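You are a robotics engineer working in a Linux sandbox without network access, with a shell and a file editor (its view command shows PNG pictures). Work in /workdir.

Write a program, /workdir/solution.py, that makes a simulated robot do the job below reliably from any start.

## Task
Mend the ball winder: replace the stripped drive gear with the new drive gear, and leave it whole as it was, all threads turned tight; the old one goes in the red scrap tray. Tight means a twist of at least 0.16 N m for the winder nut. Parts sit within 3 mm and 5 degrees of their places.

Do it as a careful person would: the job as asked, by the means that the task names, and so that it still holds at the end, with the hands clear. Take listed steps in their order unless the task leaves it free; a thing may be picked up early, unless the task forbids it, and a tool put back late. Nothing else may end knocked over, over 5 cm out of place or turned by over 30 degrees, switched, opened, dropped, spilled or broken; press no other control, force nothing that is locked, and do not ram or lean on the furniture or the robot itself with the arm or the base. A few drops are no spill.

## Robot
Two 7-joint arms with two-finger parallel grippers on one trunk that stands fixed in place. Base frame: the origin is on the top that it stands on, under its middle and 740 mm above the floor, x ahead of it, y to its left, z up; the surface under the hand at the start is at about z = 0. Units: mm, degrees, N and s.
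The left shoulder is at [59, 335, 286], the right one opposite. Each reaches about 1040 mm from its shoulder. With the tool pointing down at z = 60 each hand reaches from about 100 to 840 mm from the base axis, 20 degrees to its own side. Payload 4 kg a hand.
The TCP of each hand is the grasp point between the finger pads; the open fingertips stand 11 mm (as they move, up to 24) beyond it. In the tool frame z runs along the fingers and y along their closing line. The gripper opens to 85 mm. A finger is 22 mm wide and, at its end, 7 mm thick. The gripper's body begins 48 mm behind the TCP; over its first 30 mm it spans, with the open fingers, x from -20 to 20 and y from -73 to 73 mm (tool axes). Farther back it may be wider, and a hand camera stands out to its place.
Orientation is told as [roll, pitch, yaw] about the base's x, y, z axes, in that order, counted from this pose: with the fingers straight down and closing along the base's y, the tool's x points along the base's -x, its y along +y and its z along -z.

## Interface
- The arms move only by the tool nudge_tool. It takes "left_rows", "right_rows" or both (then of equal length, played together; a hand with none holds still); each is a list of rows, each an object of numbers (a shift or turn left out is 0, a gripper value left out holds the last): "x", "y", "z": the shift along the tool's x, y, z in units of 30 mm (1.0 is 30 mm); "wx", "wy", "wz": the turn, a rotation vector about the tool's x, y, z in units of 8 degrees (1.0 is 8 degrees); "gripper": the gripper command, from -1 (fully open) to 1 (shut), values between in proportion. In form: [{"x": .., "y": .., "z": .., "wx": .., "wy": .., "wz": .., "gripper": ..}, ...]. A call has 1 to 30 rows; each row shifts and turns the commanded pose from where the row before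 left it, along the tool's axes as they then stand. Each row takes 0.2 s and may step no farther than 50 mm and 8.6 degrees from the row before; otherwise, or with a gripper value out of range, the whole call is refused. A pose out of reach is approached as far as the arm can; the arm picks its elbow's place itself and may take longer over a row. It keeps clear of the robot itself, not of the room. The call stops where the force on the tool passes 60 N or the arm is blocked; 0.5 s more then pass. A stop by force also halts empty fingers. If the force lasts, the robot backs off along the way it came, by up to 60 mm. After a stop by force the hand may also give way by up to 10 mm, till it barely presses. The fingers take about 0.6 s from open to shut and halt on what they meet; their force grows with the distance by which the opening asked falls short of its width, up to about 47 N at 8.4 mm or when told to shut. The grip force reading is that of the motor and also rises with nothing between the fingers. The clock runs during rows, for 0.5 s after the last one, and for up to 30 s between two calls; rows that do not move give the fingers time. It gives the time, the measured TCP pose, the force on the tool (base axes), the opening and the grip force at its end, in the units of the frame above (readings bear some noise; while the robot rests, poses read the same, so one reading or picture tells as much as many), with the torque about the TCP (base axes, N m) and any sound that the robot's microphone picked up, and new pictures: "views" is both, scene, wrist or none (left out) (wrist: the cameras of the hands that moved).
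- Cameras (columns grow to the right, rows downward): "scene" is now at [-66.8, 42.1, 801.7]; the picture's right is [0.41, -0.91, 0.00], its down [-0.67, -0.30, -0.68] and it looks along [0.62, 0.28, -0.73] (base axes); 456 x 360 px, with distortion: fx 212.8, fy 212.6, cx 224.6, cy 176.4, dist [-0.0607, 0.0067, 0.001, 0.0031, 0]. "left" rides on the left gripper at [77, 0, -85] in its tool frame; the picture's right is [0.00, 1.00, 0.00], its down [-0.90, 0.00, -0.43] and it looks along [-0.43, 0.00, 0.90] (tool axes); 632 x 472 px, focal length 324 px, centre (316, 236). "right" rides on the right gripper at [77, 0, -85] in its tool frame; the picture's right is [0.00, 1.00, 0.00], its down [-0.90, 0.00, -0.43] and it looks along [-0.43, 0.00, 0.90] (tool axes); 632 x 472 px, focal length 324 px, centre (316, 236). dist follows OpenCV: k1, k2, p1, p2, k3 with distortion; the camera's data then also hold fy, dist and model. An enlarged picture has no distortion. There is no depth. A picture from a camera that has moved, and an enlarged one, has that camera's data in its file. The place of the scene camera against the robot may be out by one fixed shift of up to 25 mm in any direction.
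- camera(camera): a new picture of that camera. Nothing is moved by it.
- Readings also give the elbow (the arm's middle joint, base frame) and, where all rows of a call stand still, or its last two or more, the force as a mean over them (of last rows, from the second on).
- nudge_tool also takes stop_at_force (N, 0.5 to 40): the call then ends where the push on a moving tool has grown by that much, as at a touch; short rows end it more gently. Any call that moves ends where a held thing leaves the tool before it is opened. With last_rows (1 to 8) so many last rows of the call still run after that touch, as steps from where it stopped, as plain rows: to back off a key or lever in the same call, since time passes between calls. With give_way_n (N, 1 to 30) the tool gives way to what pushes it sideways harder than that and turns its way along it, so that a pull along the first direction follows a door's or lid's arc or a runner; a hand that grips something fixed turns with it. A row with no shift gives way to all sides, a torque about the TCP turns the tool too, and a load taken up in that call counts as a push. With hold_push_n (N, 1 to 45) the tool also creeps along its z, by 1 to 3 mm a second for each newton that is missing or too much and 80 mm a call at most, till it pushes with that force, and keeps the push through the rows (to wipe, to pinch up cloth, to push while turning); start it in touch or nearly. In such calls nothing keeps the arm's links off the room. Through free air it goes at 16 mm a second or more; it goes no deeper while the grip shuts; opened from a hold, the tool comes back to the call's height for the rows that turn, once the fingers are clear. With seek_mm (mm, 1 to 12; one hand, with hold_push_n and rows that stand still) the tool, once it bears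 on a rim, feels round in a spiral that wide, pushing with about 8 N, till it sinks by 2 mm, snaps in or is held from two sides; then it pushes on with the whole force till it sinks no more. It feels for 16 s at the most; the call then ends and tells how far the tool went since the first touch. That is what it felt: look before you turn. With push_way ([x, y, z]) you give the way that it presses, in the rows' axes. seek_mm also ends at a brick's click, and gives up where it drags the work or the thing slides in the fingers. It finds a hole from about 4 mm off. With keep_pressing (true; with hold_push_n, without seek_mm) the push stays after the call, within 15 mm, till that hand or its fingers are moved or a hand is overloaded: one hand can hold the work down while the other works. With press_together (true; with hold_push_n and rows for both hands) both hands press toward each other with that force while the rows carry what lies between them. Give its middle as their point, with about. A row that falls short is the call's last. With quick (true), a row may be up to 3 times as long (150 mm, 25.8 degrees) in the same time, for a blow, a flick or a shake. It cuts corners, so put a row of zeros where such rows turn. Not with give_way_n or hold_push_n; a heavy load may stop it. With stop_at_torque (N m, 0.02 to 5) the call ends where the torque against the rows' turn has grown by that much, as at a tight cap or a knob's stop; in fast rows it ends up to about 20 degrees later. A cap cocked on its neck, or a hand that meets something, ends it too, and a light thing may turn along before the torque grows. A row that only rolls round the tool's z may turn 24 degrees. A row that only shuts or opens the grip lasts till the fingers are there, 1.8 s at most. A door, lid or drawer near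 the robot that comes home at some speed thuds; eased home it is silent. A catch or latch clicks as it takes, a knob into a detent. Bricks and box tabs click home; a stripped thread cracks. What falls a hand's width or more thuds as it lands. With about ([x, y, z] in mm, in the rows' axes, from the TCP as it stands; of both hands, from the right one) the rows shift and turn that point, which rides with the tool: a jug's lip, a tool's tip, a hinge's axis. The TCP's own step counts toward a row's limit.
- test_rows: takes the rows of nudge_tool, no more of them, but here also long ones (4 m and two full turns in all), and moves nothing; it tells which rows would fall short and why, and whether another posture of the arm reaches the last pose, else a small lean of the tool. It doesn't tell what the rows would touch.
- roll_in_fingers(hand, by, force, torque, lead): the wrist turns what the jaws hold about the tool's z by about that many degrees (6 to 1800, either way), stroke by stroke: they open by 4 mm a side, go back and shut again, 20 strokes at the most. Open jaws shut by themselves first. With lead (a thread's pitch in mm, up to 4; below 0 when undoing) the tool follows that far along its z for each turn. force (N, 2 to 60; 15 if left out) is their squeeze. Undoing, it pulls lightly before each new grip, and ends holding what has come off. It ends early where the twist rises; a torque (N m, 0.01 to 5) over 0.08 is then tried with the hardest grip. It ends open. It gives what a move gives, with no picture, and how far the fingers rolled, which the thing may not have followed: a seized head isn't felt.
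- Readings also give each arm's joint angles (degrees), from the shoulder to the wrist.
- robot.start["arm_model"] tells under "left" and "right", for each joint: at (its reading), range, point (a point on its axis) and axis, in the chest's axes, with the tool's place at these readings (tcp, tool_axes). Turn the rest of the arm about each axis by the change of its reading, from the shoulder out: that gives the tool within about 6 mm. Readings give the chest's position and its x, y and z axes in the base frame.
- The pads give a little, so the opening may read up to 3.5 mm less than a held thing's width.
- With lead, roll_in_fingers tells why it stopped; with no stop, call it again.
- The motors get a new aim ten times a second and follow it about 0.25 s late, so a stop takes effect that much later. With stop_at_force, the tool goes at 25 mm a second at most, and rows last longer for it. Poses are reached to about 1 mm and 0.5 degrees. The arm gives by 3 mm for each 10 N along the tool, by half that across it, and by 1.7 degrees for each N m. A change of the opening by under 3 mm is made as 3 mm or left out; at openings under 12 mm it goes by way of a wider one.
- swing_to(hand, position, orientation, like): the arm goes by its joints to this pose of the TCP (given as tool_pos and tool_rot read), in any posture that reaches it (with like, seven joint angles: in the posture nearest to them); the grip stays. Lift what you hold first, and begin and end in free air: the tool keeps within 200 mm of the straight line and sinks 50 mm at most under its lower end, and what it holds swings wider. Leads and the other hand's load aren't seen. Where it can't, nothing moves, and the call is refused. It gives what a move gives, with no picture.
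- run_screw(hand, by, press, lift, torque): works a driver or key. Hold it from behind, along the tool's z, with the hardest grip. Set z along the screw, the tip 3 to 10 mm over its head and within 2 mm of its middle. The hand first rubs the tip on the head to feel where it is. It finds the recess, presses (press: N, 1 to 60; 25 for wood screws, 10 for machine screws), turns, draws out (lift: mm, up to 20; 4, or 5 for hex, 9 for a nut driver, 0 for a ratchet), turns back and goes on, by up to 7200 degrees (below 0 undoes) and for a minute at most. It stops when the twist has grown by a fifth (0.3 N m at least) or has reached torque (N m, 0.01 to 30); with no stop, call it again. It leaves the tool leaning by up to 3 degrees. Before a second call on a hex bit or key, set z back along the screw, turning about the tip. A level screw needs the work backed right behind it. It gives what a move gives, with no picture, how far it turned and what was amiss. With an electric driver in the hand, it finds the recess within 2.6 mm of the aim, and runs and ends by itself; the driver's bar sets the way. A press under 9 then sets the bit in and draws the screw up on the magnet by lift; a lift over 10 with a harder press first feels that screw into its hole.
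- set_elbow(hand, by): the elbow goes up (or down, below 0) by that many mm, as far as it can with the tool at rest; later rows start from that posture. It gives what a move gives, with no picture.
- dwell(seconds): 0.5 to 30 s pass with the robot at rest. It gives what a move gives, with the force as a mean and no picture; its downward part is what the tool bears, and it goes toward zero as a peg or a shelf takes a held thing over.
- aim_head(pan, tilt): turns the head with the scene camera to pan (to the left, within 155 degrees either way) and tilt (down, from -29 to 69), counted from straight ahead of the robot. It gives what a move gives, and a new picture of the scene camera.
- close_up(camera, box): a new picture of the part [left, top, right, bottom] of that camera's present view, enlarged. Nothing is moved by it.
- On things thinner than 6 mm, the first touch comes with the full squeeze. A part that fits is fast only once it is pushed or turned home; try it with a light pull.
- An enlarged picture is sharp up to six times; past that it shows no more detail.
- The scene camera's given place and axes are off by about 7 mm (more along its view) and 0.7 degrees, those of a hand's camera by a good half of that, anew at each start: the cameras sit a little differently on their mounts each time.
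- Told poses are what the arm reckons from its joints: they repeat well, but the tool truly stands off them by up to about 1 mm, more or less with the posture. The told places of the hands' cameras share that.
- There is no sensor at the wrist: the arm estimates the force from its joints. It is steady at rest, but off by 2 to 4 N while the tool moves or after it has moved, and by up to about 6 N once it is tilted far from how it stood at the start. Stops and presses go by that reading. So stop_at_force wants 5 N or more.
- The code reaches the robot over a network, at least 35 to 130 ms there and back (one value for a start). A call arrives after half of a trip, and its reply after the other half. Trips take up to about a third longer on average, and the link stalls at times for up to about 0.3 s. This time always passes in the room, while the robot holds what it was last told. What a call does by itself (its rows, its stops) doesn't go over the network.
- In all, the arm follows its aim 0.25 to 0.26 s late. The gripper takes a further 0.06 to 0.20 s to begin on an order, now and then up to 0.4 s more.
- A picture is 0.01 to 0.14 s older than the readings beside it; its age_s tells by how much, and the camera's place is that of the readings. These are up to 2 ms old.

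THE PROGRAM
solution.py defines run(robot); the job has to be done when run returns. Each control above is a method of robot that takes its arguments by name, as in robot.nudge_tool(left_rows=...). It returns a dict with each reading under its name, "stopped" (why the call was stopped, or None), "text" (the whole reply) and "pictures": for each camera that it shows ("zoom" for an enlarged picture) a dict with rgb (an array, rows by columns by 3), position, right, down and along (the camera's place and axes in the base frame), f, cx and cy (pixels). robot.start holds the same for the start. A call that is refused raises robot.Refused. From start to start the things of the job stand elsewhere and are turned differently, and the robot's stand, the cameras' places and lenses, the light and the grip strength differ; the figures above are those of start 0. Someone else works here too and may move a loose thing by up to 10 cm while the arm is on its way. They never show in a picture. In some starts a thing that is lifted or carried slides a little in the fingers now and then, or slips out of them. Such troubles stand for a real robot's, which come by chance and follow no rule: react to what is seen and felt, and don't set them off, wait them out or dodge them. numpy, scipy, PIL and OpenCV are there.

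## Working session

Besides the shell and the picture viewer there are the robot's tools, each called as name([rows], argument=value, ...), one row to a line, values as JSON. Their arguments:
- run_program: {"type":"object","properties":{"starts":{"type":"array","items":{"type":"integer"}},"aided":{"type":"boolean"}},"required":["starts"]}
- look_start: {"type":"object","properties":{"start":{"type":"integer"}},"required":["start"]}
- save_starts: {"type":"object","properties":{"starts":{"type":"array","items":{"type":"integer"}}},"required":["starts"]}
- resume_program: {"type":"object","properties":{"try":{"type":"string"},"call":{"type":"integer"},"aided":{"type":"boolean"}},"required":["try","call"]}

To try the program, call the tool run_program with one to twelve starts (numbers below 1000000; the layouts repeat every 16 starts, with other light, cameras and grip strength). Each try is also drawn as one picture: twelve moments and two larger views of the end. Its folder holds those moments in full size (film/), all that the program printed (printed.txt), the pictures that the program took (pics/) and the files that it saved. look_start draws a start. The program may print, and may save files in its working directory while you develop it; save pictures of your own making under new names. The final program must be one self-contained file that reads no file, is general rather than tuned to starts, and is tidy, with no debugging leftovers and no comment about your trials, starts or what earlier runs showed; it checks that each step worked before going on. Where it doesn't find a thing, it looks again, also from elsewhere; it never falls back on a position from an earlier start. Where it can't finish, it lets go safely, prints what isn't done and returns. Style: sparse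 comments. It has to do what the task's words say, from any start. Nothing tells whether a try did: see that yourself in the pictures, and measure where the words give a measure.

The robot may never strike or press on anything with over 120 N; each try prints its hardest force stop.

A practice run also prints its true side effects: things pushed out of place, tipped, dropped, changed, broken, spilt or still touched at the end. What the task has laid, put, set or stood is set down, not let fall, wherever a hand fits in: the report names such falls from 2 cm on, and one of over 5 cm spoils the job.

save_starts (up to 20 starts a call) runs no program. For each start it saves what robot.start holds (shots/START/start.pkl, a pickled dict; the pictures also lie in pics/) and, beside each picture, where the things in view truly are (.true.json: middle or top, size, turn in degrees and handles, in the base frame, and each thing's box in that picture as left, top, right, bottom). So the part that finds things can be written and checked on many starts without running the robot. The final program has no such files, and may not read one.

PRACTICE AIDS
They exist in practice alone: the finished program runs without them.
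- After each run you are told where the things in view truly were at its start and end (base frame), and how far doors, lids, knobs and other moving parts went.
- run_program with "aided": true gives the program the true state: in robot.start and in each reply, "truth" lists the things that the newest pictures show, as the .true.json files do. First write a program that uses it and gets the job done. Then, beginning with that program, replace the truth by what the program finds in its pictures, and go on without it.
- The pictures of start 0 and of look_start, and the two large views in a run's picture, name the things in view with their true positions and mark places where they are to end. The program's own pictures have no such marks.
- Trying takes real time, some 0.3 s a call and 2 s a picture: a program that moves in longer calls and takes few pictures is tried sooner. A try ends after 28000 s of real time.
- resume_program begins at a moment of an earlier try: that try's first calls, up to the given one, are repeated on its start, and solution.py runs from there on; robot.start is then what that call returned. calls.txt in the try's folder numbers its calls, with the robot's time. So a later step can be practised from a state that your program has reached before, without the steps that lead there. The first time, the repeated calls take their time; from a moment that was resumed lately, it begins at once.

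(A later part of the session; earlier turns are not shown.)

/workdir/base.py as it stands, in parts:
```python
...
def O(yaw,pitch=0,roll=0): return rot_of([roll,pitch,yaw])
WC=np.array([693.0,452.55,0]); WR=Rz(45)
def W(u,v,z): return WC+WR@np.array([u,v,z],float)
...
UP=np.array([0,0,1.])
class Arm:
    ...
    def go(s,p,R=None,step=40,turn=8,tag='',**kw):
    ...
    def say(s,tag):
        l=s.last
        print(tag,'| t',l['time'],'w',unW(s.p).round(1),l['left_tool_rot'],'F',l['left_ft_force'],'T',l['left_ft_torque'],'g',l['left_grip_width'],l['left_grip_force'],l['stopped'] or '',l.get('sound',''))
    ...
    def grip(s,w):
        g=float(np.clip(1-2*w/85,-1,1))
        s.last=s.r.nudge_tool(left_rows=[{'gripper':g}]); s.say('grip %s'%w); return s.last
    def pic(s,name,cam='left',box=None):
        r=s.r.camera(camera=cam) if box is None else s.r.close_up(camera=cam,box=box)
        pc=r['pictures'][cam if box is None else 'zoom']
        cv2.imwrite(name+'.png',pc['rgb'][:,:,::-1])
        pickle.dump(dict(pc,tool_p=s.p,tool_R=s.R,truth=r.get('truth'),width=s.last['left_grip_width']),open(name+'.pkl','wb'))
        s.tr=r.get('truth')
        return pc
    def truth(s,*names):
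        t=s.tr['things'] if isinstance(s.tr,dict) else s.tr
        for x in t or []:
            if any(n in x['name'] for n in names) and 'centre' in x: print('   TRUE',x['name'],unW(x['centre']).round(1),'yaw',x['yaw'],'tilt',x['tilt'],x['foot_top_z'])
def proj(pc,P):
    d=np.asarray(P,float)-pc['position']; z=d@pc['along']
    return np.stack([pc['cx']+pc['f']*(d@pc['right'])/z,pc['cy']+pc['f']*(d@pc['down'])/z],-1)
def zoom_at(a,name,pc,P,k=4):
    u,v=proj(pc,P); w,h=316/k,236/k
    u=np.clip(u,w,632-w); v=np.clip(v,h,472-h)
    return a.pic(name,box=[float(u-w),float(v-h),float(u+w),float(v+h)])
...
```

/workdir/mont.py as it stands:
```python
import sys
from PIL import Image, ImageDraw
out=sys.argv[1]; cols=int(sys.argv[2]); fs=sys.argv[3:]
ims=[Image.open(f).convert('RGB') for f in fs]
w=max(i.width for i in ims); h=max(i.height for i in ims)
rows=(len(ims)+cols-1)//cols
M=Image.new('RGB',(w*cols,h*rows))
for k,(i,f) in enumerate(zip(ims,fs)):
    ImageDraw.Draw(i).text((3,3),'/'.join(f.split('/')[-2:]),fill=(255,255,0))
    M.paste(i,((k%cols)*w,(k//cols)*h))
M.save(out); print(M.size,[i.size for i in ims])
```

```bash
cd /workdir; head -12 runs/007_start0/printed.txt; head -60 runs/007_start0/calls.txt | tail -16; cat > solution.py <<'E'
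exec(open('/workdir/base.py').read())
def run(robot):
    a=Arm(robot)
    g=W(-30,0,108.5); R=O(-135)
    a.go(g,R); a.grip(0); a.pic('n0'); a.truth('nut')
    for dz in (2,4,8,16,30):
        a.go(g+UP*dz,step=1 if dz<10 else 5)
    a.pic('n1'); a.truth('nut')
    a.go(g+UP*60)
    d=W(-60,150,0)-W(-30,0,0)
    a.go(g+d+UP*60)
    a.go(g+d-UP*65,step=20)
    a.go(g+d-UP*77,step=1,stop_at_force=6)
    a.grip(45); a.pic('n2'); a.truth('nut')
    a.go(a.cp+UP*130)
    a.go(W(-30,0,150)); a.grip(60); pc=a.pic('c0'); zoom_at(a,'c0z',pc,W(-45,0,80),3)
    g=W(-45,0,88)
    a.go(g,step=20); a.grip(0); a.pic('c1'); a.truth('crank')
    for dz in (2,4,8,16,40):
        a.go(g+UP*dz,step=1 if dz<10 else 5)
    pc=a.pic('c2'); a.truth('crank'); zoom_at(a,'c2z',pc,W(-30,0,100),2.5)
    d=W(-140,150,0)-W(-45,0,0)
    a.go(g+d+UP*40)
    a.go(g+d-UP*44,step=20)
    a.go(g+d-UP*57,step=1,stop_at_force=6)
    a.grip(60); a.pic('c3'); a.truth('crank')
    a.go(a.cp+UP*130)
    a.go(W(0,0,150)); a.grip(70); pc=a.pic('r0'); zoom_at(a,'r0z',pc,W(-30,0,75),5);zoom_at(a,'r0y',pc,W(70,0,75),4)
    g=W(0,0,73)
    a.go(g,step=20); a.grip(0); a.pic('r1'); a.truth('bridge')
    for dz in (2,4,8,16,30,55):
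        a.go(g+UP*dz,step=1 if dz<10 else 5)
    pc=a.pic('r2'); a.truth('bridge')
E
```

```text
 go [-30.   -0.  107.5] | t 254.2 w [-30.    0.1 108.3] [0.0, 0.0, -135.1] F [-0.9, 1.0, 2.9] T [-0.06, -0.29, 0.19] g 41.2 0.0  
roll | t 295.0 w [-29.3  -0.  109. ] [0.1, -0.3, -135.2] F [-2.6, 0.3, 1.9] T [-0.12, -0.32, -0.09] g 40.9 0.2  
   >> fingers rolled: -360.0 / strokes: 4
   TRUE winder nut [-30.1  -0.4  91. ] yaw -150.0 tilt 0 [84.0, 99.0]
roll | t 357.1 w [-30.7  -0.  109.3] [0.2, -1.1, -131.8] F [-2.5, 0.4, 2.7] T [-0.1, -0.43, -0.02] g 40.9 0.1  
   >> fingers rolled: -360.0 / strokes: 8
   TRUE winder nut [-30.1  -0.4  92. ] yaw 2.0 tilt 0 [84.0, 99.0]
roll | t 407.9 w [-30.   -0.  109.2] [0.3, -1.3, -133.2] F [-0.8, -0.3, 1.4] T [0.07, -0.15, -0.12] g 40.9 0.1  
   >> fingers rolled: -360.0 / strokes: 5
   TRUE winder nut [-30.1  -0.4  92. ] yaw 2.0 tilt 0 [84.0, 99.0]
roll | t 458.4 w [-29.7  -0.  109.2] [0.5, -1.1, -134.6] F [-2.7, -0.6, 3.6] T [0.18, -0.4, 0.07] g 40.9 0.0  
   >> fingers rolled: -360.0 / strokes: 5
45 253.2 s roll_in_fingers
46 253.2 s camera
47 254.2 s nudge_tool
48 295.0 s roll_in_fingers
49 295.0 s camera
50 357.1 s roll_in_fingers
51 357.2 s camera
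52 407.9 s roll_in_fingers
53 407.9 s camera
54 458.4 s roll_in_fingers
55 458.4 s camera
56 508.0 s roll_in_fingers
57 508.1 s camera
58 559.9 s roll_in_fingers
59 559.9 s camera
60 610.6 s roll_in_fingers
```

resume_program(try="runs/007_start0", call=51, aided=true)

```text
start 0: the program ran to its end; ended at 411 s after 51 calls; force stops 0; side effects: bw bridge is still touched; picture: runs/008_start0/film.png
truly, at the start (base frame, mm): new drive gear middle [892.0, 602.0, 34.0], turned 140.0 degrees; winder bridge middle [693.0, 453.0, 57.0], turned -135.0 degrees; winder crank middle [656.0, 415.0, 88.0], turned -135.0 degrees; winder bobbin middle [742.0, 502.0, 103.0], turned -135.0 degrees; winder nut middle [672.0, 431.0, 86.0], turned -135.0 degrees; stripped drive gear middle [672.0, 431.0, 54.0], turned -135.0 degrees; red scrap tray top [488.0, 247.0, 15.0], turned 45.0 degrees; scrap tray middle [488.0, 247.0, 22.0], turned -135.0 degrees
truly, at the end (base frame, mm): new drive gear middle [892.0, 602.0, 34.0], turned 140.0 degrees; winder bridge middle [693.0, 454.0, 112.0], turned -135.0 degrees; winder crank middle [483.0, 453.0, 34.0], turned -135.0 degrees; winder bobbin middle [615.0, 588.0, 49.0], turned -135.0 degrees; winder nut middle [544.0, 517.0, 19.0], turned 2.0 degrees; stripped drive gear middle [671.0, 432.0, 54.0], turned -135.0 degrees; red scrap tray top [488.0, 247.0, 15.0], turned 45.0 degrees; ball winder base middle [693.0, 453.0, 70.0], turned -135.0 degrees; winder board middle [651.0, 495.0, 11.0], turned -135.0 degrees; winder leaflet middle [965.0, 356.0, 133.0], turned -134.0 degrees; scrap tray middle [488.0, 247.0, 22.0], turned -135.0 degrees; yellow baby jumper middle [681.0, 84.0, 29.0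], its own corners (two of the hem, then the upper outer ends) [[702.0, 163.0, 6.0], [649.0, -41.0, 9.0], [738.0, 69.0, 8.0], [731.0, 74.0, 5.0]], the middle of its top edge [747.0, 98.0, 19.0], 21% lying open; finishing basket middle [672.0, 71.0, 40.0], turned -135.0 degrees
1] T [0.07, -0.15, -0.2] g 29.9 47.0  
 go [-45.   0. 128.] | t 387.6 w [-44.9  -0.4 127.5] [0.1, 0.1, -135.1] F [-2.9, -0.7, 1.5] T [0.14, -0.4, -0.01] g 29.9 46.4  
   TRUE winder crank [-52.7  -0.4 128. ] yaw -135.0 tilt 2 [104.0, 152.0]
 go [-140.  150.  128.] | t 389.4 w [-140.7  149.6  128.2] [0.2, 0.2, -135.1] F [0.7, -0.2, 2.6] T [0.13, 0.17, 0.0] g 29.9 46.7  
 go [-140.  150.   44.] | t 391.1 w [-140.9  148.9   43.4] [0.1, 0.0, -135.1] F [-0.4, -1.0, 3.1] T [0.26, -0.06, 0.13] g 29.9 47.1  
 go [-140.  150.   31.] | t 394.6 w [-140.5  148.7   34.8] [0.0, 0.0, -135.1] F [-2.1, 0.6, 3.5] T [-0.04, -0.32, 0.11] g 29.9 46.5 stopped in row 13 (left hand): the force on the tool changed by as much as was asked; the commanded pose now lies on the row's line, as far along as the tool got 
grip 60 | t 395.6 w [-140.5  148.7   34.8] [0.0, 0.0, -135.1] F [-1.5, 0.8, 2.9] T [-0.05, -0.33, 0.11] g 60.0 0.2  
   TRUE winder crank [-148.2  148.8   34. ] yaw -135.0 tilt 0 [11.0, 57.0]
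 go [-140.5  148.7  164.8] | t 397.1 w [-140.7  148.9  164.9] [0.1, 0.1, -135.2] F [-2.2, 0.4, 2.5] T [0.0, -0.43, 0.0] g 60.0 0.0  
 go [  0.   0. 150.] | t 398.9 w [  0.7   0.9 148.5] [-0.2, -0.2, -135.1] F [-1.0, 0.7, 1.5] T [-0.16, -0.15, 0.11] g 60.0 0.0  
grip 70 | t 400.0 w [  0.5   1.2 149. ] [-0.1, -0.2, -135.1] F [-2.8, -1.9, 1.9] T [0.34, -0.32, 0.06] g 69.9 0.1  
 go [ 0.  0. 73.] | t 401.7 w [ 0.7  1.  73. ] [-0.1, -0.2, -135.1] F [-0.5, -0.4, 2.6] T [0.04, -0.04, -0.03] g 69.9 0.0  
grip 0 | t 403.4 w [ 0.7  0.6 73. ] [0.2, -0.2, -135.1] F [0.7, -1.0, 3.1] T [-0.06, -0.14, 0.08] g 42.0 46.4  
   TRUE winder bridge [ 0.3  0.3 57. ] yaw -135.0 tilt 0 [51.0, 63.0]
 go [ 0.  0. 75.] | t 404.5 w [ 0.8  0.7 73.4] [0.2, -0.2, -135.1] F [0.0, -2.3, 1.5] T [-0.02, -0.28, 0.04] g 42.0 47.1  
 go [ 0.  0. 77.] | t 405.4 w [ 0.4  0.5 75.3] [0.2, -0.2, -135.1] F [0.1, -4.2, -0.1] T [0.36, -0.31, 0.02] g 42.0 47.3  
 go [ 0.  0. 81.] | t 406.8 w [ 0.3  0.9 79.5] [0.2, -0.3, -135.1] F [2.4, -1.9, -0.7] T [0.0, -0.19, 0.04] g 42.0 46.4  
 go [ 0.  0. 89.] | t 408.0 w [ 1.2  1.3 89. ] [0.1, -0.1, -135.1] F [-1.1, -0.5, 2.0] T [0.12, -0.29, -0.13] g 42.0 46.3  
 go [  0.   0. 103.] | t 409.1 w [  0.8   1.4 103.1] [0.1, -0.2, -135.1] F [-1.5, -0.4, 2.3] T [0.09, -0.19, -0.3] g 42.0 47.4  
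 go [  0.   0. 128.] | t 410.7 w [  1.    1.3 128.3] [0.1, -0.1, -135.1] F [-0.8, -0.5, 0.8] T [0.11, -0.09, -0.05] g 42.0 46.4  
   TRUE winder bridge [  1.   1. 112.] yaw -135.0 tilt 0 [106.0, 119.0]
```

```bash
cd /workdir; ls -l --time-style=full-iso runs/*/solution.py runs/*/film.png | awk '{print $7,$9}' | sort; cd runs/008_start0; head -26 printed.txt; python3 ../../mont.py ../../pics/m.png 3 n1.png c0z.png c2z.png r0z.png r0y.png r2.png
```

```text
00:00:00.000000000 runs/003_start0/film.png
00:00:00.000000000 runs/004_start0/film.png
00:00:00.000000000 runs/005_start0/film.png
00:00:00.000000000 runs/006_start0/film.png
00:00:00.000000000 runs/007_start0/film.png
00:00:00.000000000 runs/008_start0/film.png
09:30:00.391799403 runs/003_start0/solution.py
09:31:19.291179216 runs/004_start0/solution.py
09:33:59.826924730 runs/005_start0/solution.py
09:35:59.072622861 runs/006_start0/solution.py
09:43:31.000006995 runs/007_start0/solution.py
11:09:56.657378383 runs/008_start0/solution.py
 go [-30.   -0.  108.5] | t 358.0 w [-30.   -0.  108.9] [0.1, 0.1, -134.7] F [-1.7, 1.4, 2.9] T [-0.16, -0.35, 0.1] g 40.9 0.0  
grip 0 | t 359.2 w [-29.9  -0.1 109. ] [0.1, 0.1, -135.1] F [-1.4, -1.3, 2.9] T [0.04, -0.3, 0.13] g 27.3 47.1  
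   TRUE winder nut [-30.1  -0.4  92. ] yaw 2.0 tilt 0 [84.0, 99.0]
 go [-30.   -0.  110.5] | t 360.3 w [-29.9  -0.1 109. ] [0.0, 0.1, -135.1] F [0.0, -1.0, -1.5] T [0.07, -0.28, 0.13] g 27.3 47.0  
 go [-30.   -0.  112.5] | t 361.3 w [-29.8   0.  112.7] [0.1, 0.1, -135.1] F [-1.0, 0.7, 2.0] T [-0.03, -0.07, -0.04] g 27.3 46.6  
 go [-30.   -0.  116.5] | t 362.7 w [-29.9   0.3 116.4] [0.1, 0.1, -135.1] F [0.8, 0.3, 0.9] T [-0.19, 0.14, 0.06] g 27.3 46.9  
 go [-30.   -0.  124.5] | t 363.6 w [-30.    0.2 124.9] [0.1, 0.1, -135.1] F [-0.6, 0.2, 0.1] T [0.06, 0.09, -0.05] g 27.3 46.9  
 go [-30.   -0.  138.5] | t 364.8 w [-29.9   0.5 138.5] [0.1, 0.1, -135.1] F [-2.4, -0.3, 1.9] T [0.11, -0.48, -0.03] g 27.3 46.7  
   TRUE winder nut [-29.4   0.3 121. ] yaw 2.0 tilt 0 [114.0, 129.0]
 go [-30.   -0.  168.5] | t 365.9 w [-29.9   0.5 168.5] [0.1, 0.1, -135.1] F [-2.1, 0.4, 1.2] T [0.09, -0.28, 0.11] g 27.3 47.1  
 go [-60.  150.  168.5] | t 367.2 w [-60.3 150.3 169.2] [0.2, 0.1, -135.1] F [-1.0, -0.6, 1.8] T [0.15, -0.15, -0.12] g 27.3 46.9  
 go [-60.  150.   43.5] | t 369.4 w [-60.2 150.4  43.4] [0.1, 0.1, -135.1] F [-2.1, 0.4, 2.0] T [0.14, -0.42, 0.1] g 27.3 46.8  
 go [-60.  150.   31.5] | t 372.4 w [-59.9 150.3  35.9] [0.1, 0.1, -135.1] F [0.5, -0.9, 2.6] T [0.22, 0.07, 0.0] g 27.3 46.8 stopped in row 12 (left hand): the force on the tool changed by as much as was asked; the commanded pose now lies on the row's line, as far along as the tool got 
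grip 45 | t 373.3 w [-59.9 150.4  35.8] [0.1, 0.1, -135.1] F [0.7, -0.5, 2.5] T [0.17, 0.08, 0.0] g 44.7 0.1  
   TRUE winder nut [-59.8 150.9  19. ] yaw 2.0 tilt 0 [11.0, 26.0]
 go [-59.9 150.3 165.9] | t 375.0 w [-60.1 149.6 166.5] [0.1, 0.1, -135.1] F [-0.9, -0.6, 0.7] T [0.21, -0.09, -0.02] g 44.7 0.0  
 go [-30.  -0. 150.] | t 377.1 w [-29.2  -0.  150. ] [0.1, 0.1, -135.1] F [0.8, -0.4, 2.5] T [0.14, 0.15, 0.08] g 44.7 0.1  
grip 60 | t 378.8 w [-29.6  -0.9 150.2] [0.1, 0.1, -135.1] F [-1.7, -0.4, 3.2] T [0.16, -0.12, 0.18] g 60.0 0.0  
 go [-45.   0.  88.] | t 380.4 w [-44.7  -0.8  87.6] [0.1, 0.1, -135.1] F [-1.8, -1.0, 3.4] T [0.37, -0.28, 0.1] g 60.0 0.1  
grip 0 | t 381.6 w [-44.7  -0.5  87.4] [0.1, 0.1, -135.1] F [-0.3, -0.3, 3.7] T [0.25, -0.15, 0.1] g 29.9 46.6  
   TRUE winder crank [-52.7  -0.4  88. ] yaw -135.0 tilt 2 [63.0, 112.0]
 go [-45.   0.  90.] | t 382.7 w [-45.   -0.5  89. ] [0.1, 0.1, -135.1] F [-1.5, 0.9, 3.3] T [0.03, -0.27, 0.04] g 29.9 47.0  
 go [-45.   0.  92.] | t 383.6 w [-44.8  -0.4  91.2] [0.1, 0.1, -135.1] F [-1.0, -1.6, 1.8] T [0.34, -0.1, -0.01] g 29.9 47.2  
 go [-45.   0.  96.] | t 385.0 w [-44.8  -0.7  95.4] [0.1, 0.1, -135.1] F [-1.3, -1.6, 2.0] T [0.22, -0.17, 0.08] g 29.9 46.6  
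 go [-45.   0. 104.] | t 386.0 w [-44.7  -0.3 103.3] [0.1, 0.1, -135.1] F [-1.4, -0.1, 1.1] T [0.07, -0.15, -0.2] g 29.9 47.0  
 go [-45.   0. 128.] | t 387.6 w [-44.9  -0.4 127.5] [0.1, 0.1, -135.1] F [-2.9, -0.7, 1.5] T [0.14, -0.4, -0.01] g 29.9 46.4  
(1896, 944) [(632, 472), (632, 472), (632, 472), (632, 472), (632, 472), (632, 472)]
```

View /workdir/pics/m.png

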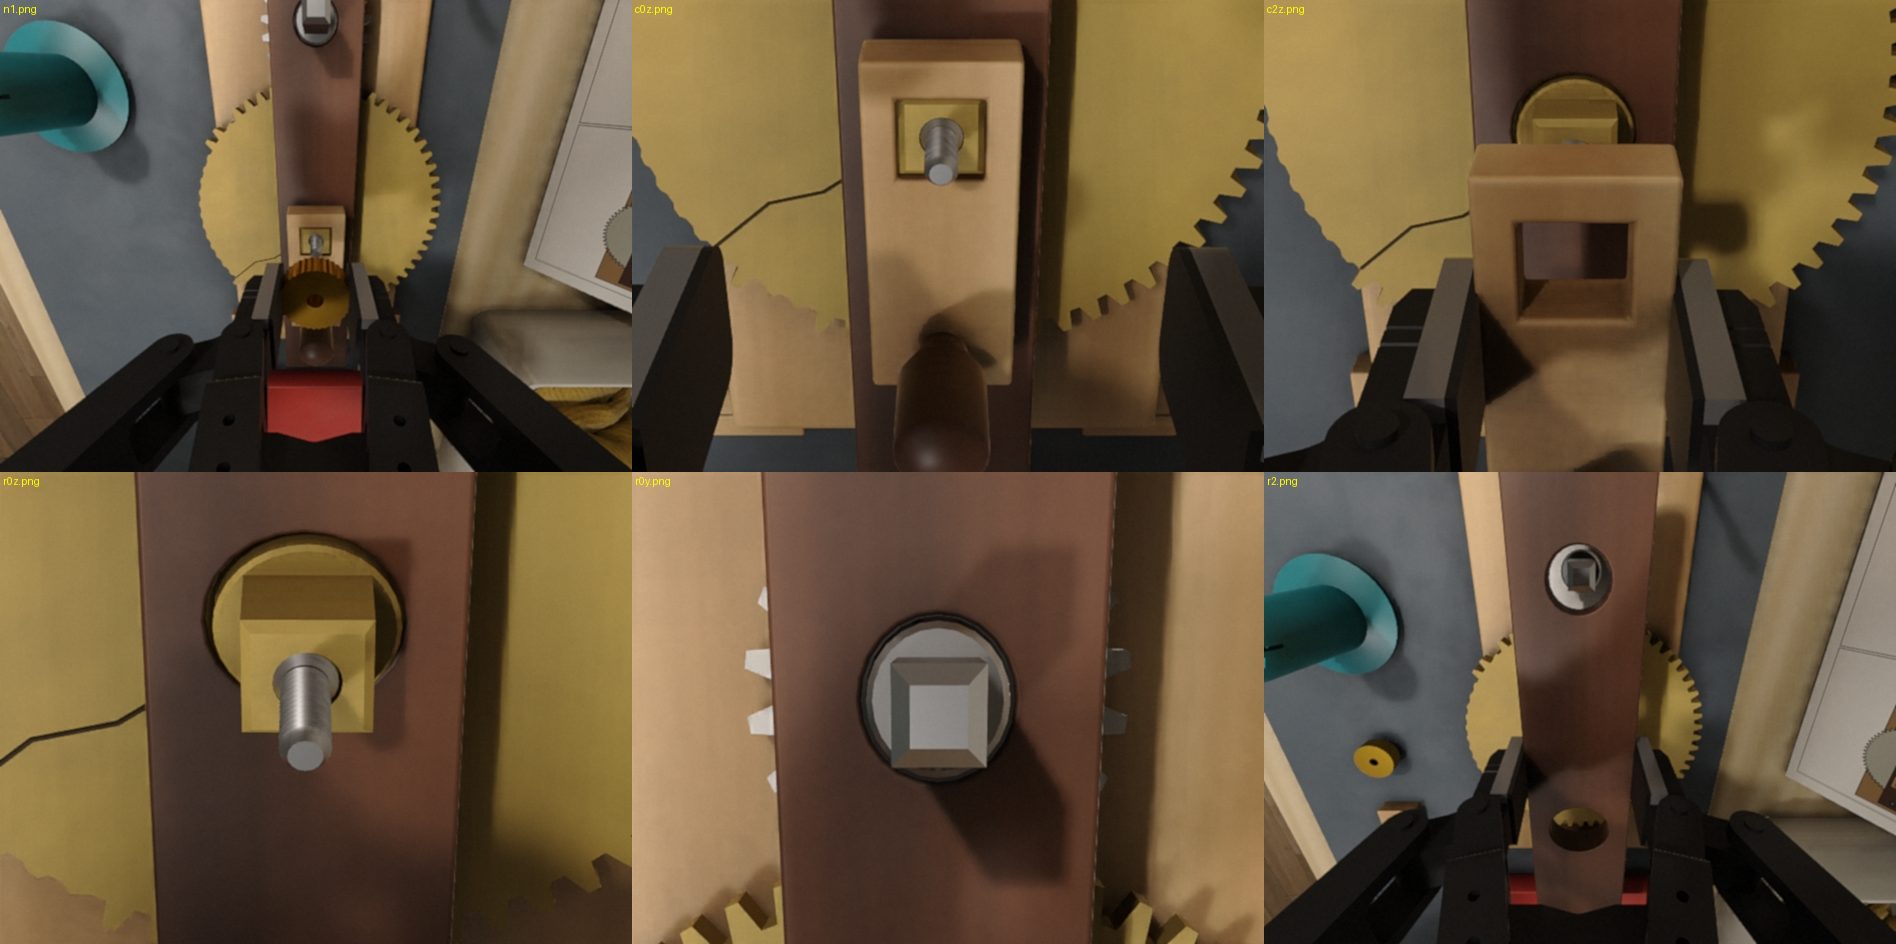

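```bash
cd /workdir; cat > ortho.py <<'E'
import sys; exec(open('/workdir/base.py').read())
def ortho(f,z,u0,u1,v0,v1,res,grid=50):
    pc=pickle.load(open(f,'rb'))
    us=np.arange(u0,u1,res); vs=np.arange(v1,v0,-res)
    U,V=np.meshgrid(us,vs); P=np.stack([U,V,0*U+z],-1)@WR.T+WC
    q=proj(pc,P).astype(np.float32)-0.5
    im=cv2.remap(pc['rgb'],q[...,0],q[...,1],cv2.INTER_CUBIC)[:,:,::-1].copy()
    for u in np.arange(np.ceil(u0/grid)*grid,u1,grid):
        x=int(round((u-u0)/res)); cv2.line(im,(x,0),(x,8),(0,255,255),1); cv2.putText(im,'%g'%u,(x+2,18),0,.35,(0,255,255))
    for v in np.arange(np.ceil(v0/grid)*grid,v1,grid):
        y=int(round((v1-v)/res)); cv2.line(im,(0,y),(8,y),(0,255,255),1); cv2.putText(im,'%g'%v,(10,y+3),0,.35,(0,255,255))
    return im
E
python3 - <<'E'
exec(open('/workdir/ortho.py').read())
im=ortho('runs/003_start0/v0.pkl',11,-430,430,-150,300,0.8)
cv2.imwrite('pics/m.png',im)
E
```

```text
(no output)
```

View /workdir/pics/m.png

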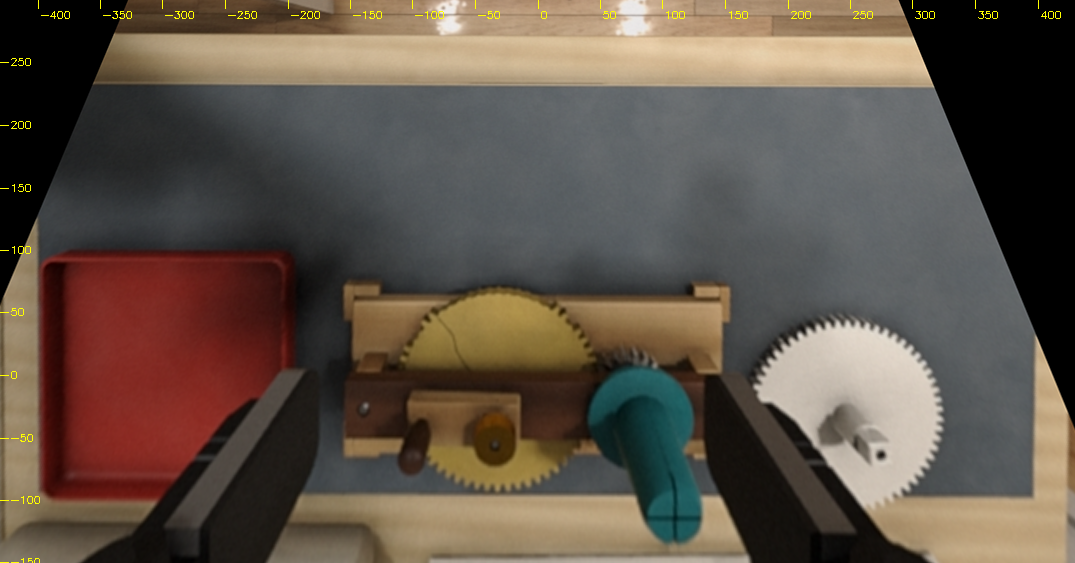

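```bash
cd /workdir; cat >> base.py <<'E'
def gcmd(w): return float(np.clip(1-2*w/85,-1,1))
def carry(a,g,dst,zdrop,zup,w,name):
    d=dst-g; d[2]=0
    a.go(g+UP*zup)
    a.go(g+d+UP*zup)
    a.go(g+d-UP*(zdrop-7),step=20)
    a.go(g+d-UP*(zdrop+5),step=1,stop_at_force=6)
    a.grip(w); a.pic(name); a.truth(name)
    a.go(a.cp+UP*60); a.pic(name+'_up')
    a.go(a.cp+UP*70)
E
cat > solution.py <<'E'
exec(open('/workdir/base.py').read())
def run(robot):
    a=Arm(robot)
    a.grip(36)
    z=104
    a.go(W(-30,0,z),O(-195))
    stroke=[{'gripper':gcmd(22)}]+[{'wz':-3.0}]*5+[{'gripper':gcmd(36)}]+[{'wz':3.0}]*5
    for i in range(11):
        a.last=robot.nudge_tool(left_rows=stroke*2+[{'z':-0.55/30}]); a.cp=a.cp+UP*0.55; a.say('strokes')
        if a.last['stopped']: return
        if i%3==1: a.pic('s%d'%i); a.truth('nut','crank','base')
    R=O(-135); g=W(-30,0,108.5)
    a.go(g,R); a.grip(0); a.go(g+UP*12,step=2); a.pic('n1'); a.truth('nut','base')
    carry(a,g,W(-50,115,0),73,60,45,'nut')
    a.go(W(-30,0,150)); a.grip(60); a.pic('c0')
    g=W(-45,0,88)
    a.go(g,step=20); a.grip(0); a.pic('c1')
    a.go(g+UP*16,step=2)
    carry(a,g,W(-55,195,0),53,40,60,'crank')
    a.go(W(0,0,150)); a.grip(70); a.pic('r0')
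    g=W(0,0,75.5)
    a.go(g,step=20); a.grip(0); a.pic('r1')
    a.go(g+UP*16,step=2)
    carry(a,g,W(-245,165,0),40,60,65,'bridge')
    a.go(W(-30,0,170)); a.grip(85); pc=a.pic('g0'); zoom_at(a,'g0z',pc,W(45,0,43),4)
    a.grip(50)
    g=W(-30,0,70)
    a.go(g,step=20); a.grip(0); a.pic('g1'); a.truth('strip')
    a.go(g+UP*16,step=2); a.pic('g2'); a.truth('strip')
    a.go(g+UP*70,step=5); a.pic('g3'); a.truth('strip')
    carry(a,g,W(-290,0,0),16,80,50,'stripped')
    a.grip(85)
    a.go(W(-30,0,200)); a.pic('e0')
    a.go(W(-30,0,130)); pc=a.pic('e1'); zoom_at(a,'e1z',pc,W(-30,0,60),3); zoom_at(a,'e1y',pc,W(70,0,60),3)
    a.go(W(0,50,150),O(-45,-25)); pc=a.pic('e2')
    a.go(W(0,70,100),O(-45,-50)); pc=a.pic('e3'); zoom_at(a,'e3z',pc,W(-30,0,60),3); zoom_at(a,'e3y',pc,W(70,0,60),3); zoom_at(a,'e3x',pc,W(122,0,50),4)
    a.go(W(0,50,200),O(-90,0))
E
```

```text
(no output)
```

resume_program(try="runs/005_start0", call=36, aided=true)

```text
start 0: the program ran to its end; ended at 241 s after 99 calls; force stops 0; side effects: none; picture: runs/009_start0/film.png
truly, at the start (base frame, mm): new drive gear middle [892.0, 602.0, 34.0], turned 140.0 degrees; winder bridge middle [693.0, 453.0, 57.0], turned -135.0 degrees; winder crank middle [656.0, 415.0, 88.0], turned -135.0 degrees; winder bobbin middle [742.0, 502.0, 103.0], turned -135.0 degrees; winder nut middle [672.0, 431.0, 86.0], turned -135.0 degrees; stripped drive gear middle [672.0, 431.0, 54.0], turned -135.0 degrees; red scrap tray top [488.0, 247.0, 15.0], turned 45.0 degrees; scrap tray middle [488.0, 247.0, 22.0], turned -135.0 degrees
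truly, at the end (base frame, mm): new drive gear middle [892.0, 602.0, 34.0], turned 140.0 degrees; winder bridge middle [404.0, 397.0, 17.0], turned -135.0 degrees; winder crank middle [512.0, 547.0, 34.0], turned -135.0 degrees; winder bobbin middle [615.0, 588.0, 49.0], turned -135.0 degrees; winder nut middle [577.0, 498.0, 19.0], turned -59.0 degrees; stripped drive gear middle [485.0, 243.0, 38.0], turned -137.0 degrees; red scrap tray top [488.0, 247.0, 15.0], turned 45.0 degrees; ball winder base middle [693.0, 453.0, 70.0], turned -135.0 degrees; winder board middle [651.0, 495.0, 11.0], turned -135.0 degrees; winder leaflet middle [965.0, 356.0, 133.0], turned -134.0 degrees; scrap tray middle [488.0, 247.0, 22.0], turned -135.0 degrees; yellow baby jumper middle [681.0, 84.0, 29.0], its own corners (two of the hem, then the upper outer ends) [[702.0, 163.0, 6.0], [649.0, -41.0, 9.0], [738.0, 69.0, 8.0], [731.0, 74.0, 5.0]], the middle of its top edge [747.0, 98.0, 19.0], 21% lying open
0.1, -0.3, -134.9] F [-0.1, -0.3, -0.8] T [-0.15, -0.14, -0.18] g 24.1 46.8  
   TRUE stripped drive gear [-30.1   1.   70. ] yaw -135.0 tilt 0 [46.0, 93.0]
 go [-30.  -0. 140.] | t 208.7 w [-30.8   0.9 139.5] [-0.2, -0.3, -135.0] F [-2.2, 1.7, -0.3] T [-0.26, -0.26, 0.03] g 24.1 47.0  
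   TRUE stripped drive gear [-30.1   1.  124. ] yaw -135.0 tilt 0 [101.0, 147.0]
 go [-30.  -0. 150.] | t 209.6 w [-30.5   0.7 150.2] [-0.2, -0.3, -135.0] F [-2.2, -0.4, 0.7] T [0.18, -0.13, 0.04] g 24.1 47.0  
 go [-290.   -0.  150.] | t 211.9 w [-291.1    0.7  149.9] [-0.1, -0.3, -135.0] F [-0.4, -0.8, 2.5] T [0.12, -0.02, 0.04] g 0.0 37.9 stopped in row 7 (left hand): the held thing left the tool; the commanded pose is now the measured one 
 go [-290.   -0.   61.] | t 212.7 w [-290.7   -0.   135.3] [-0.2, -0.3, -134.9] F [-1.5, -0.4, 4.3] T [0.0, -0.28, 0.09] g 0.0 37.3 stopped in row 1 (left hand): the held thing left the tool; the commanded pose is now the measured one 
 go [-290.   -0.   49.] | t 224.7 w [-291.3    0.    84.9] [-0.2, -0.3, -135.0] F [-1.3, 0.6, 3.4] T [-0.23, -0.21, 0.08] g 0.0 36.9 stopped in row 24 (left hand): the force on the tool changed by as much as was asked; the commanded pose now lies on the row's line, as far along as the tool got 
grip 50 | t 226.3 w [-291.2    0.    85.2] [-0.2, -0.3, -134.9] F [-1.0, 1.1, 2.6] T [-0.23, -0.18, 0.05] g 50.5 0.1  
   TRUE stripped drive gear [-295.3   -1.1   38. ] yaw -137.0 tilt 0 [15.0, 61.0]
 go [-291.3    0.   144.9] | t 227.5 w [-290.8    0.2  145.4] [-0.1, -0.2, -134.9] F [-1.9, -0.1, 3.4] T [-0.02, -0.25, 0.02] g 50.8 0.0  
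 go [-291.3    0.   214.9] | t 228.8 w [-291.3    0.6  215. ] [-0.1, -0.3, -134.9] F [-2.2, 0.5, 3.0] T [0.02, -0.43, 0.06] g 50.5 0.1  
grip 85 | t 229.9 w [-291.3    0.6  214.9] [-0.1, -0.3, -134.9] F [-2.2, 0.6, 3.2] T [0.01, -0.44, 0.06] g 85.3 0.0  
 go [-30.  -0. 200.] | t 231.9 w [-29.9   0.8 199.5] [-0.2, -0.5, -135.0] F [-1.1, 0.6, 0.9] T [-0.09, -0.16, 0.09] g 85.3 0.1  
 go [-30.  -0. 130.] | t 233.0 w [-29.7   0.2 129.8] [-0.2, -0.3, -134.9] F [-2.7, -0.7, 3.1] T [0.11, -0.31, 0.12] g 85.3 0.0  
 go [ -0.  50. 150.] | t 236.3 w [  0.   51.4 150.1] [-0.1, -25.0, -44.7] F [-1.2, 0.9, 1.5] T [0.21, 0.0, 0.0] g 85.3 0.1  
 go [  0.  70. 100.] | t 237.9 w [  0.6  70.6 100. ] [0.0, -49.9, -45.1] F [-1.6, -0.8, 3.7] T [0.67, 0.15, 0.19] g 85.3 0.0  
 go [ -0.  50. 200.] | t 240.9 w [  0.2  50.3 200.6] [0.0, 0.0, -89.8] F [-1.7, -1.2, 2.4] T [0.15, -0.19, -0.05] g 85.3 0.0
```

```bash
cd /workdir; cut -c1-175 runs/009_start0/printed.txt | grep -v ' go \[' 
```

```text
grip 36 | t 38.8 w [-30.9   0.1 102.7] [0.1, 0.1, -135.1] F [-1.9, -0.5, 3.8] T [0.06, -0.3, 0.12] g 36.0 0.1  
strokes | t 50.5 w [-28.9  -0.5 105.2] [-0.3, -0.1, 164.9] F [-1.1, -1.5, 3.1] T [0.17, -0.13, 0.08] g 36.5 0.1  
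strokes | t 59.8 w [-30.   -0.6 104.8] [0.0, 0.0, 165.1] F [-1.0, 1.1, 3.1] T [-0.1, 0.02, 0.15] g 36.5 0.0  
   TRUE winder crank [-52.7  -0.4  88. ] yaw -135.0 tilt 2 [63.0, 112.0]
   TRUE winder nut [-30.1  -0.4  87. ] yaw -32.0 tilt 0 [79.0, 94.0]
   TRUE ball winder base [-0.4 -0.4 70. ] yaw -135.0 tilt 0 [11.0, 128.0]
strokes | t 69.0 w [-29.9  -0.5 105.2] [0.2, -0.2, 164.8] F [-1.7, 0.3, 1.8] T [0.04, -0.22, 0.18] g 36.5 0.0  
strokes | t 77.8 w [-29.7  -0.6 106.6] [0.1, 0.0, 164.9] F [-2.1, 1.2, 3.5] T [-0.11, -0.23, 0.16] g 36.5 0.2  
strokes | t 86.7 w [-30.2  -0.7 106.6] [-0.1, -0.2, 164.9] F [-2.4, -0.4, 1.5] T [0.07, -0.19, 0.07] g 36.8 0.0  
   TRUE winder crank [-52.7  -0.4  88. ] yaw -135.0 tilt 2 [63.0, 112.0]
   TRUE winder nut [-30.1  -0.4  89. ] yaw -42.0 tilt 0 [81.0, 96.0]
   TRUE ball winder base [-0.4 -0.4 70. ] yaw -135.0 tilt 0 [11.0, 128.0]
strokes | t 95.6 w [-29.5  -0.2 107.3] [0.1, 0.0, 164.9] F [-1.7, 1.3, 2.6] T [-0.2, -0.18, 0.05] g 36.0 0.1  
strokes | t 104.6 w [-28.7  -0.3 108.3] [-0.2, -0.3, 165.0] F [-2.3, -1.7, 2.0] T [0.24, -0.21, -0.02] g 36.8 0.0  
strokes | t 113.5 w [-29.4  -0.5 108.9] [0.1, -0.1, 164.8] F [-2.8, 2.0, 1.2] T [-0.36, -0.37, -0.04] g 36.5 0.0  
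   TRUE winder crank [-52.7  -0.4  88. ] yaw -135.0 tilt 2 [63.0, 112.0]
   TRUE winder nut [-30.1  -0.4  91. ] yaw -61.0 tilt 0 [83.0, 98.0]
   TRUE ball winder base [-0.4 -0.4 70. ] yaw -135.0 tilt 0 [11.0, 128.0]
strokes | t 122.5 w [-29.5  -0.1 109.3] [0.0, -0.1, 164.9] F [-0.8, 1.4, 2.3] T [-0.1, -0.04, 0.0] g 36.5 0.1  
strokes | t 131.6 w [-29.5  -1.  109.8] [-0.2, -0.1, 164.8] F [-2.1, 0.5, 4.0] T [-0.05, -0.22, 0.11] g 36.5 0.0  
strokes | t 140.7 w [-29.7  -1.  110.5] [-0.2, -0.3, 164.9] F [-1.5, 0.4, 3.0] T [-0.03, -0.23, 0.08] g 36.5 0.1  
   TRUE winder crank [-52.7  -0.4  88. ] yaw -135.0 tilt 2 [63.0, 112.0]
   TRUE winder nut [-30.1  -0.4  92. ] yaw -59.0 tilt 0 [84.0, 99.0]
   TRUE ball winder base [-0.4 -0.4 70. ] yaw -135.0 tilt 0 [11.0, 128.0]
grip 0 | t 144.1 w [-29.5  -0.6 108.7] [-0.5, -0.2, -135.2] F [-0.8, -0.5, 2.1] T [0.09, -0.15, -0.03] g 26.7 46.9  
   TRUE winder nut [-30.8  -1.1 104. ] yaw -60.0 tilt 0 [97.0, 112.0]
   TRUE ball winder base [-0.4 -0.4 70. ] yaw -135.0 tilt 0 [11.0, 128.0]
grip 45 | t 154.3 w [-49.6 114.4  35.7] [-0.1, -0.1, -134.9] F [-2.1, 0.6, 2.3] T [0.06, -0.25, 0.14] g 44.7 0.1  
   TRUE winder nut [-49.9 114.2  19. ] yaw -59.0 tilt 0 [11.0, 26.0]
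grip 60 | t 160.3 w [-29.9  -0.1 150.8] [-0.1, -0.1, -134.9] F [-2.3, 0.0, 1.7] T [0.05, -0.3, -0.02] g 60.0 0.0  
grip 0 | t 163.4 w [-45.5   0.6  87.7] [-0.1, -0.1, -134.9] F [0.0, 0.8, 2.6] T [-0.19, 0.08, 0.05] g 29.9 47.1  
grip 60 | t 173.9 w [-54.8 195.6  35.2] [-0.1, -0.2, -135.0] F [1.3, -0.3, 2.3] T [0.07, 0.15, 0.14] g 60.0 0.1  
   TRUE winder crank [-61.2 194.8  34. ] yaw -135.0 tilt 0 [11.0, 57.0]
grip 70 | t 180.3 w [ -0.6  -0.3 149.9] [-0.1, -0.1, -135.0] F [-1.2, 0.3, 3.4] T [0.04, -0.28, 0.02] g 69.9 0.1  
grip 0 | t 183.5 w [-0.5  0.5 75.1] [-0.1, -0.1, -134.9] F [-1.7, -0.2, 3.6] T [0.28, -0.46, 0.24] g 42.0 46.9  
grip 65 | t 193.4 w [-244.5  164.6   39.9] [-0.1, -0.1, -135.0] F [-2.2, -0.1, 1.6] T [-0.09, -0.23, 0.07] g 64.7 0.1  
   TRUE winder bridge [-243.6  165.1   17. ] yaw -135.0 tilt 0 [11.0, 23.0]
grip 85 | t 198.8 w [-30.7   0.7 170. ] [-0.1, -0.3, -135.0] F [-2.5, 0.0, 3.1] T [-0.07, -0.34, -0.01] g 84.7 0.0  
grip 50 | t 200.3 w [-30.7   0.7 170. ] [-0.1, -0.3, -135.0] F [-2.2, 0.0, 3.0] T [-0.07, -0.31, -0.01] g 49.9 0.0  
grip 0 | t 203.5 w [-30.7   0.5  69.8] [-0.1, -0.3, -135.0] F [-1.0, -2.4, 2.8] T [0.04, -0.48, -0.01] g 24.1 46.8  
   TRUE stripped drive gear [-30.8   0.3  54. ] yaw -135.0 tilt 0 [31.0, 77.0]
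   TRUE stripped drive gear [-30.1   1.   70. ] yaw -135.0 tilt 0 [46.0, 93.0]
   TRUE stripped drive gear [-30.1   1.  124. ] yaw -135.0 tilt 0 [101.0, 147.0]
grip 50 | t 226.3 w [-291.2    0.    85.2] [-0.2, -0.3, -134.9] F [-1.0, 1.1, 2.6] T [-0.23, -0.18, 0.05] g 50.5 0.1  
   TRUE stripped drive gear [-295.3   -1.1   38. ] yaw -137.0 tilt 0 [15.0, 61.0]
grip 85 | t 229.9 w [-291.3    0.6  214.9] [-0.1, -0.3, -134.9] F [-2.2, 0.6, 3.2] T [0.01, -0.44, 0.06] g 85.3 0.0  
```

```bash
cd /workdir/runs/009_start0; python3 ../../mont.py ../../pics/m.png 3 g0.png g0z.png g1.png g3.png e1.png e3.png e3z.png e3y.png e3x.png; grep -n "" calls.txt | sed -n '112,124p'
```

```text
(1896, 1416) [(632, 472), (632, 472), (632, 472), (632, 472), (632, 472), (632, 472), (632, 472), (632, 472), (632, 472)]
112:112 211.9 s nudge_tool
113:113 212.7 s nudge_tool
114:114 219.3 s nudge_tool
115:115 224.7 s nudge_tool
116:116 226.3 s nudge_tool
117:117 226.4 s camera
118:118 227.5 s nudge_tool
119:119 227.6 s camera
120:120 228.8 s nudge_tool
121:121 229.9 s nudge_tool
122:122 231.9 s nudge_tool
123:123 232.0 s camera
124:124 233.0 s nudge_tool
```

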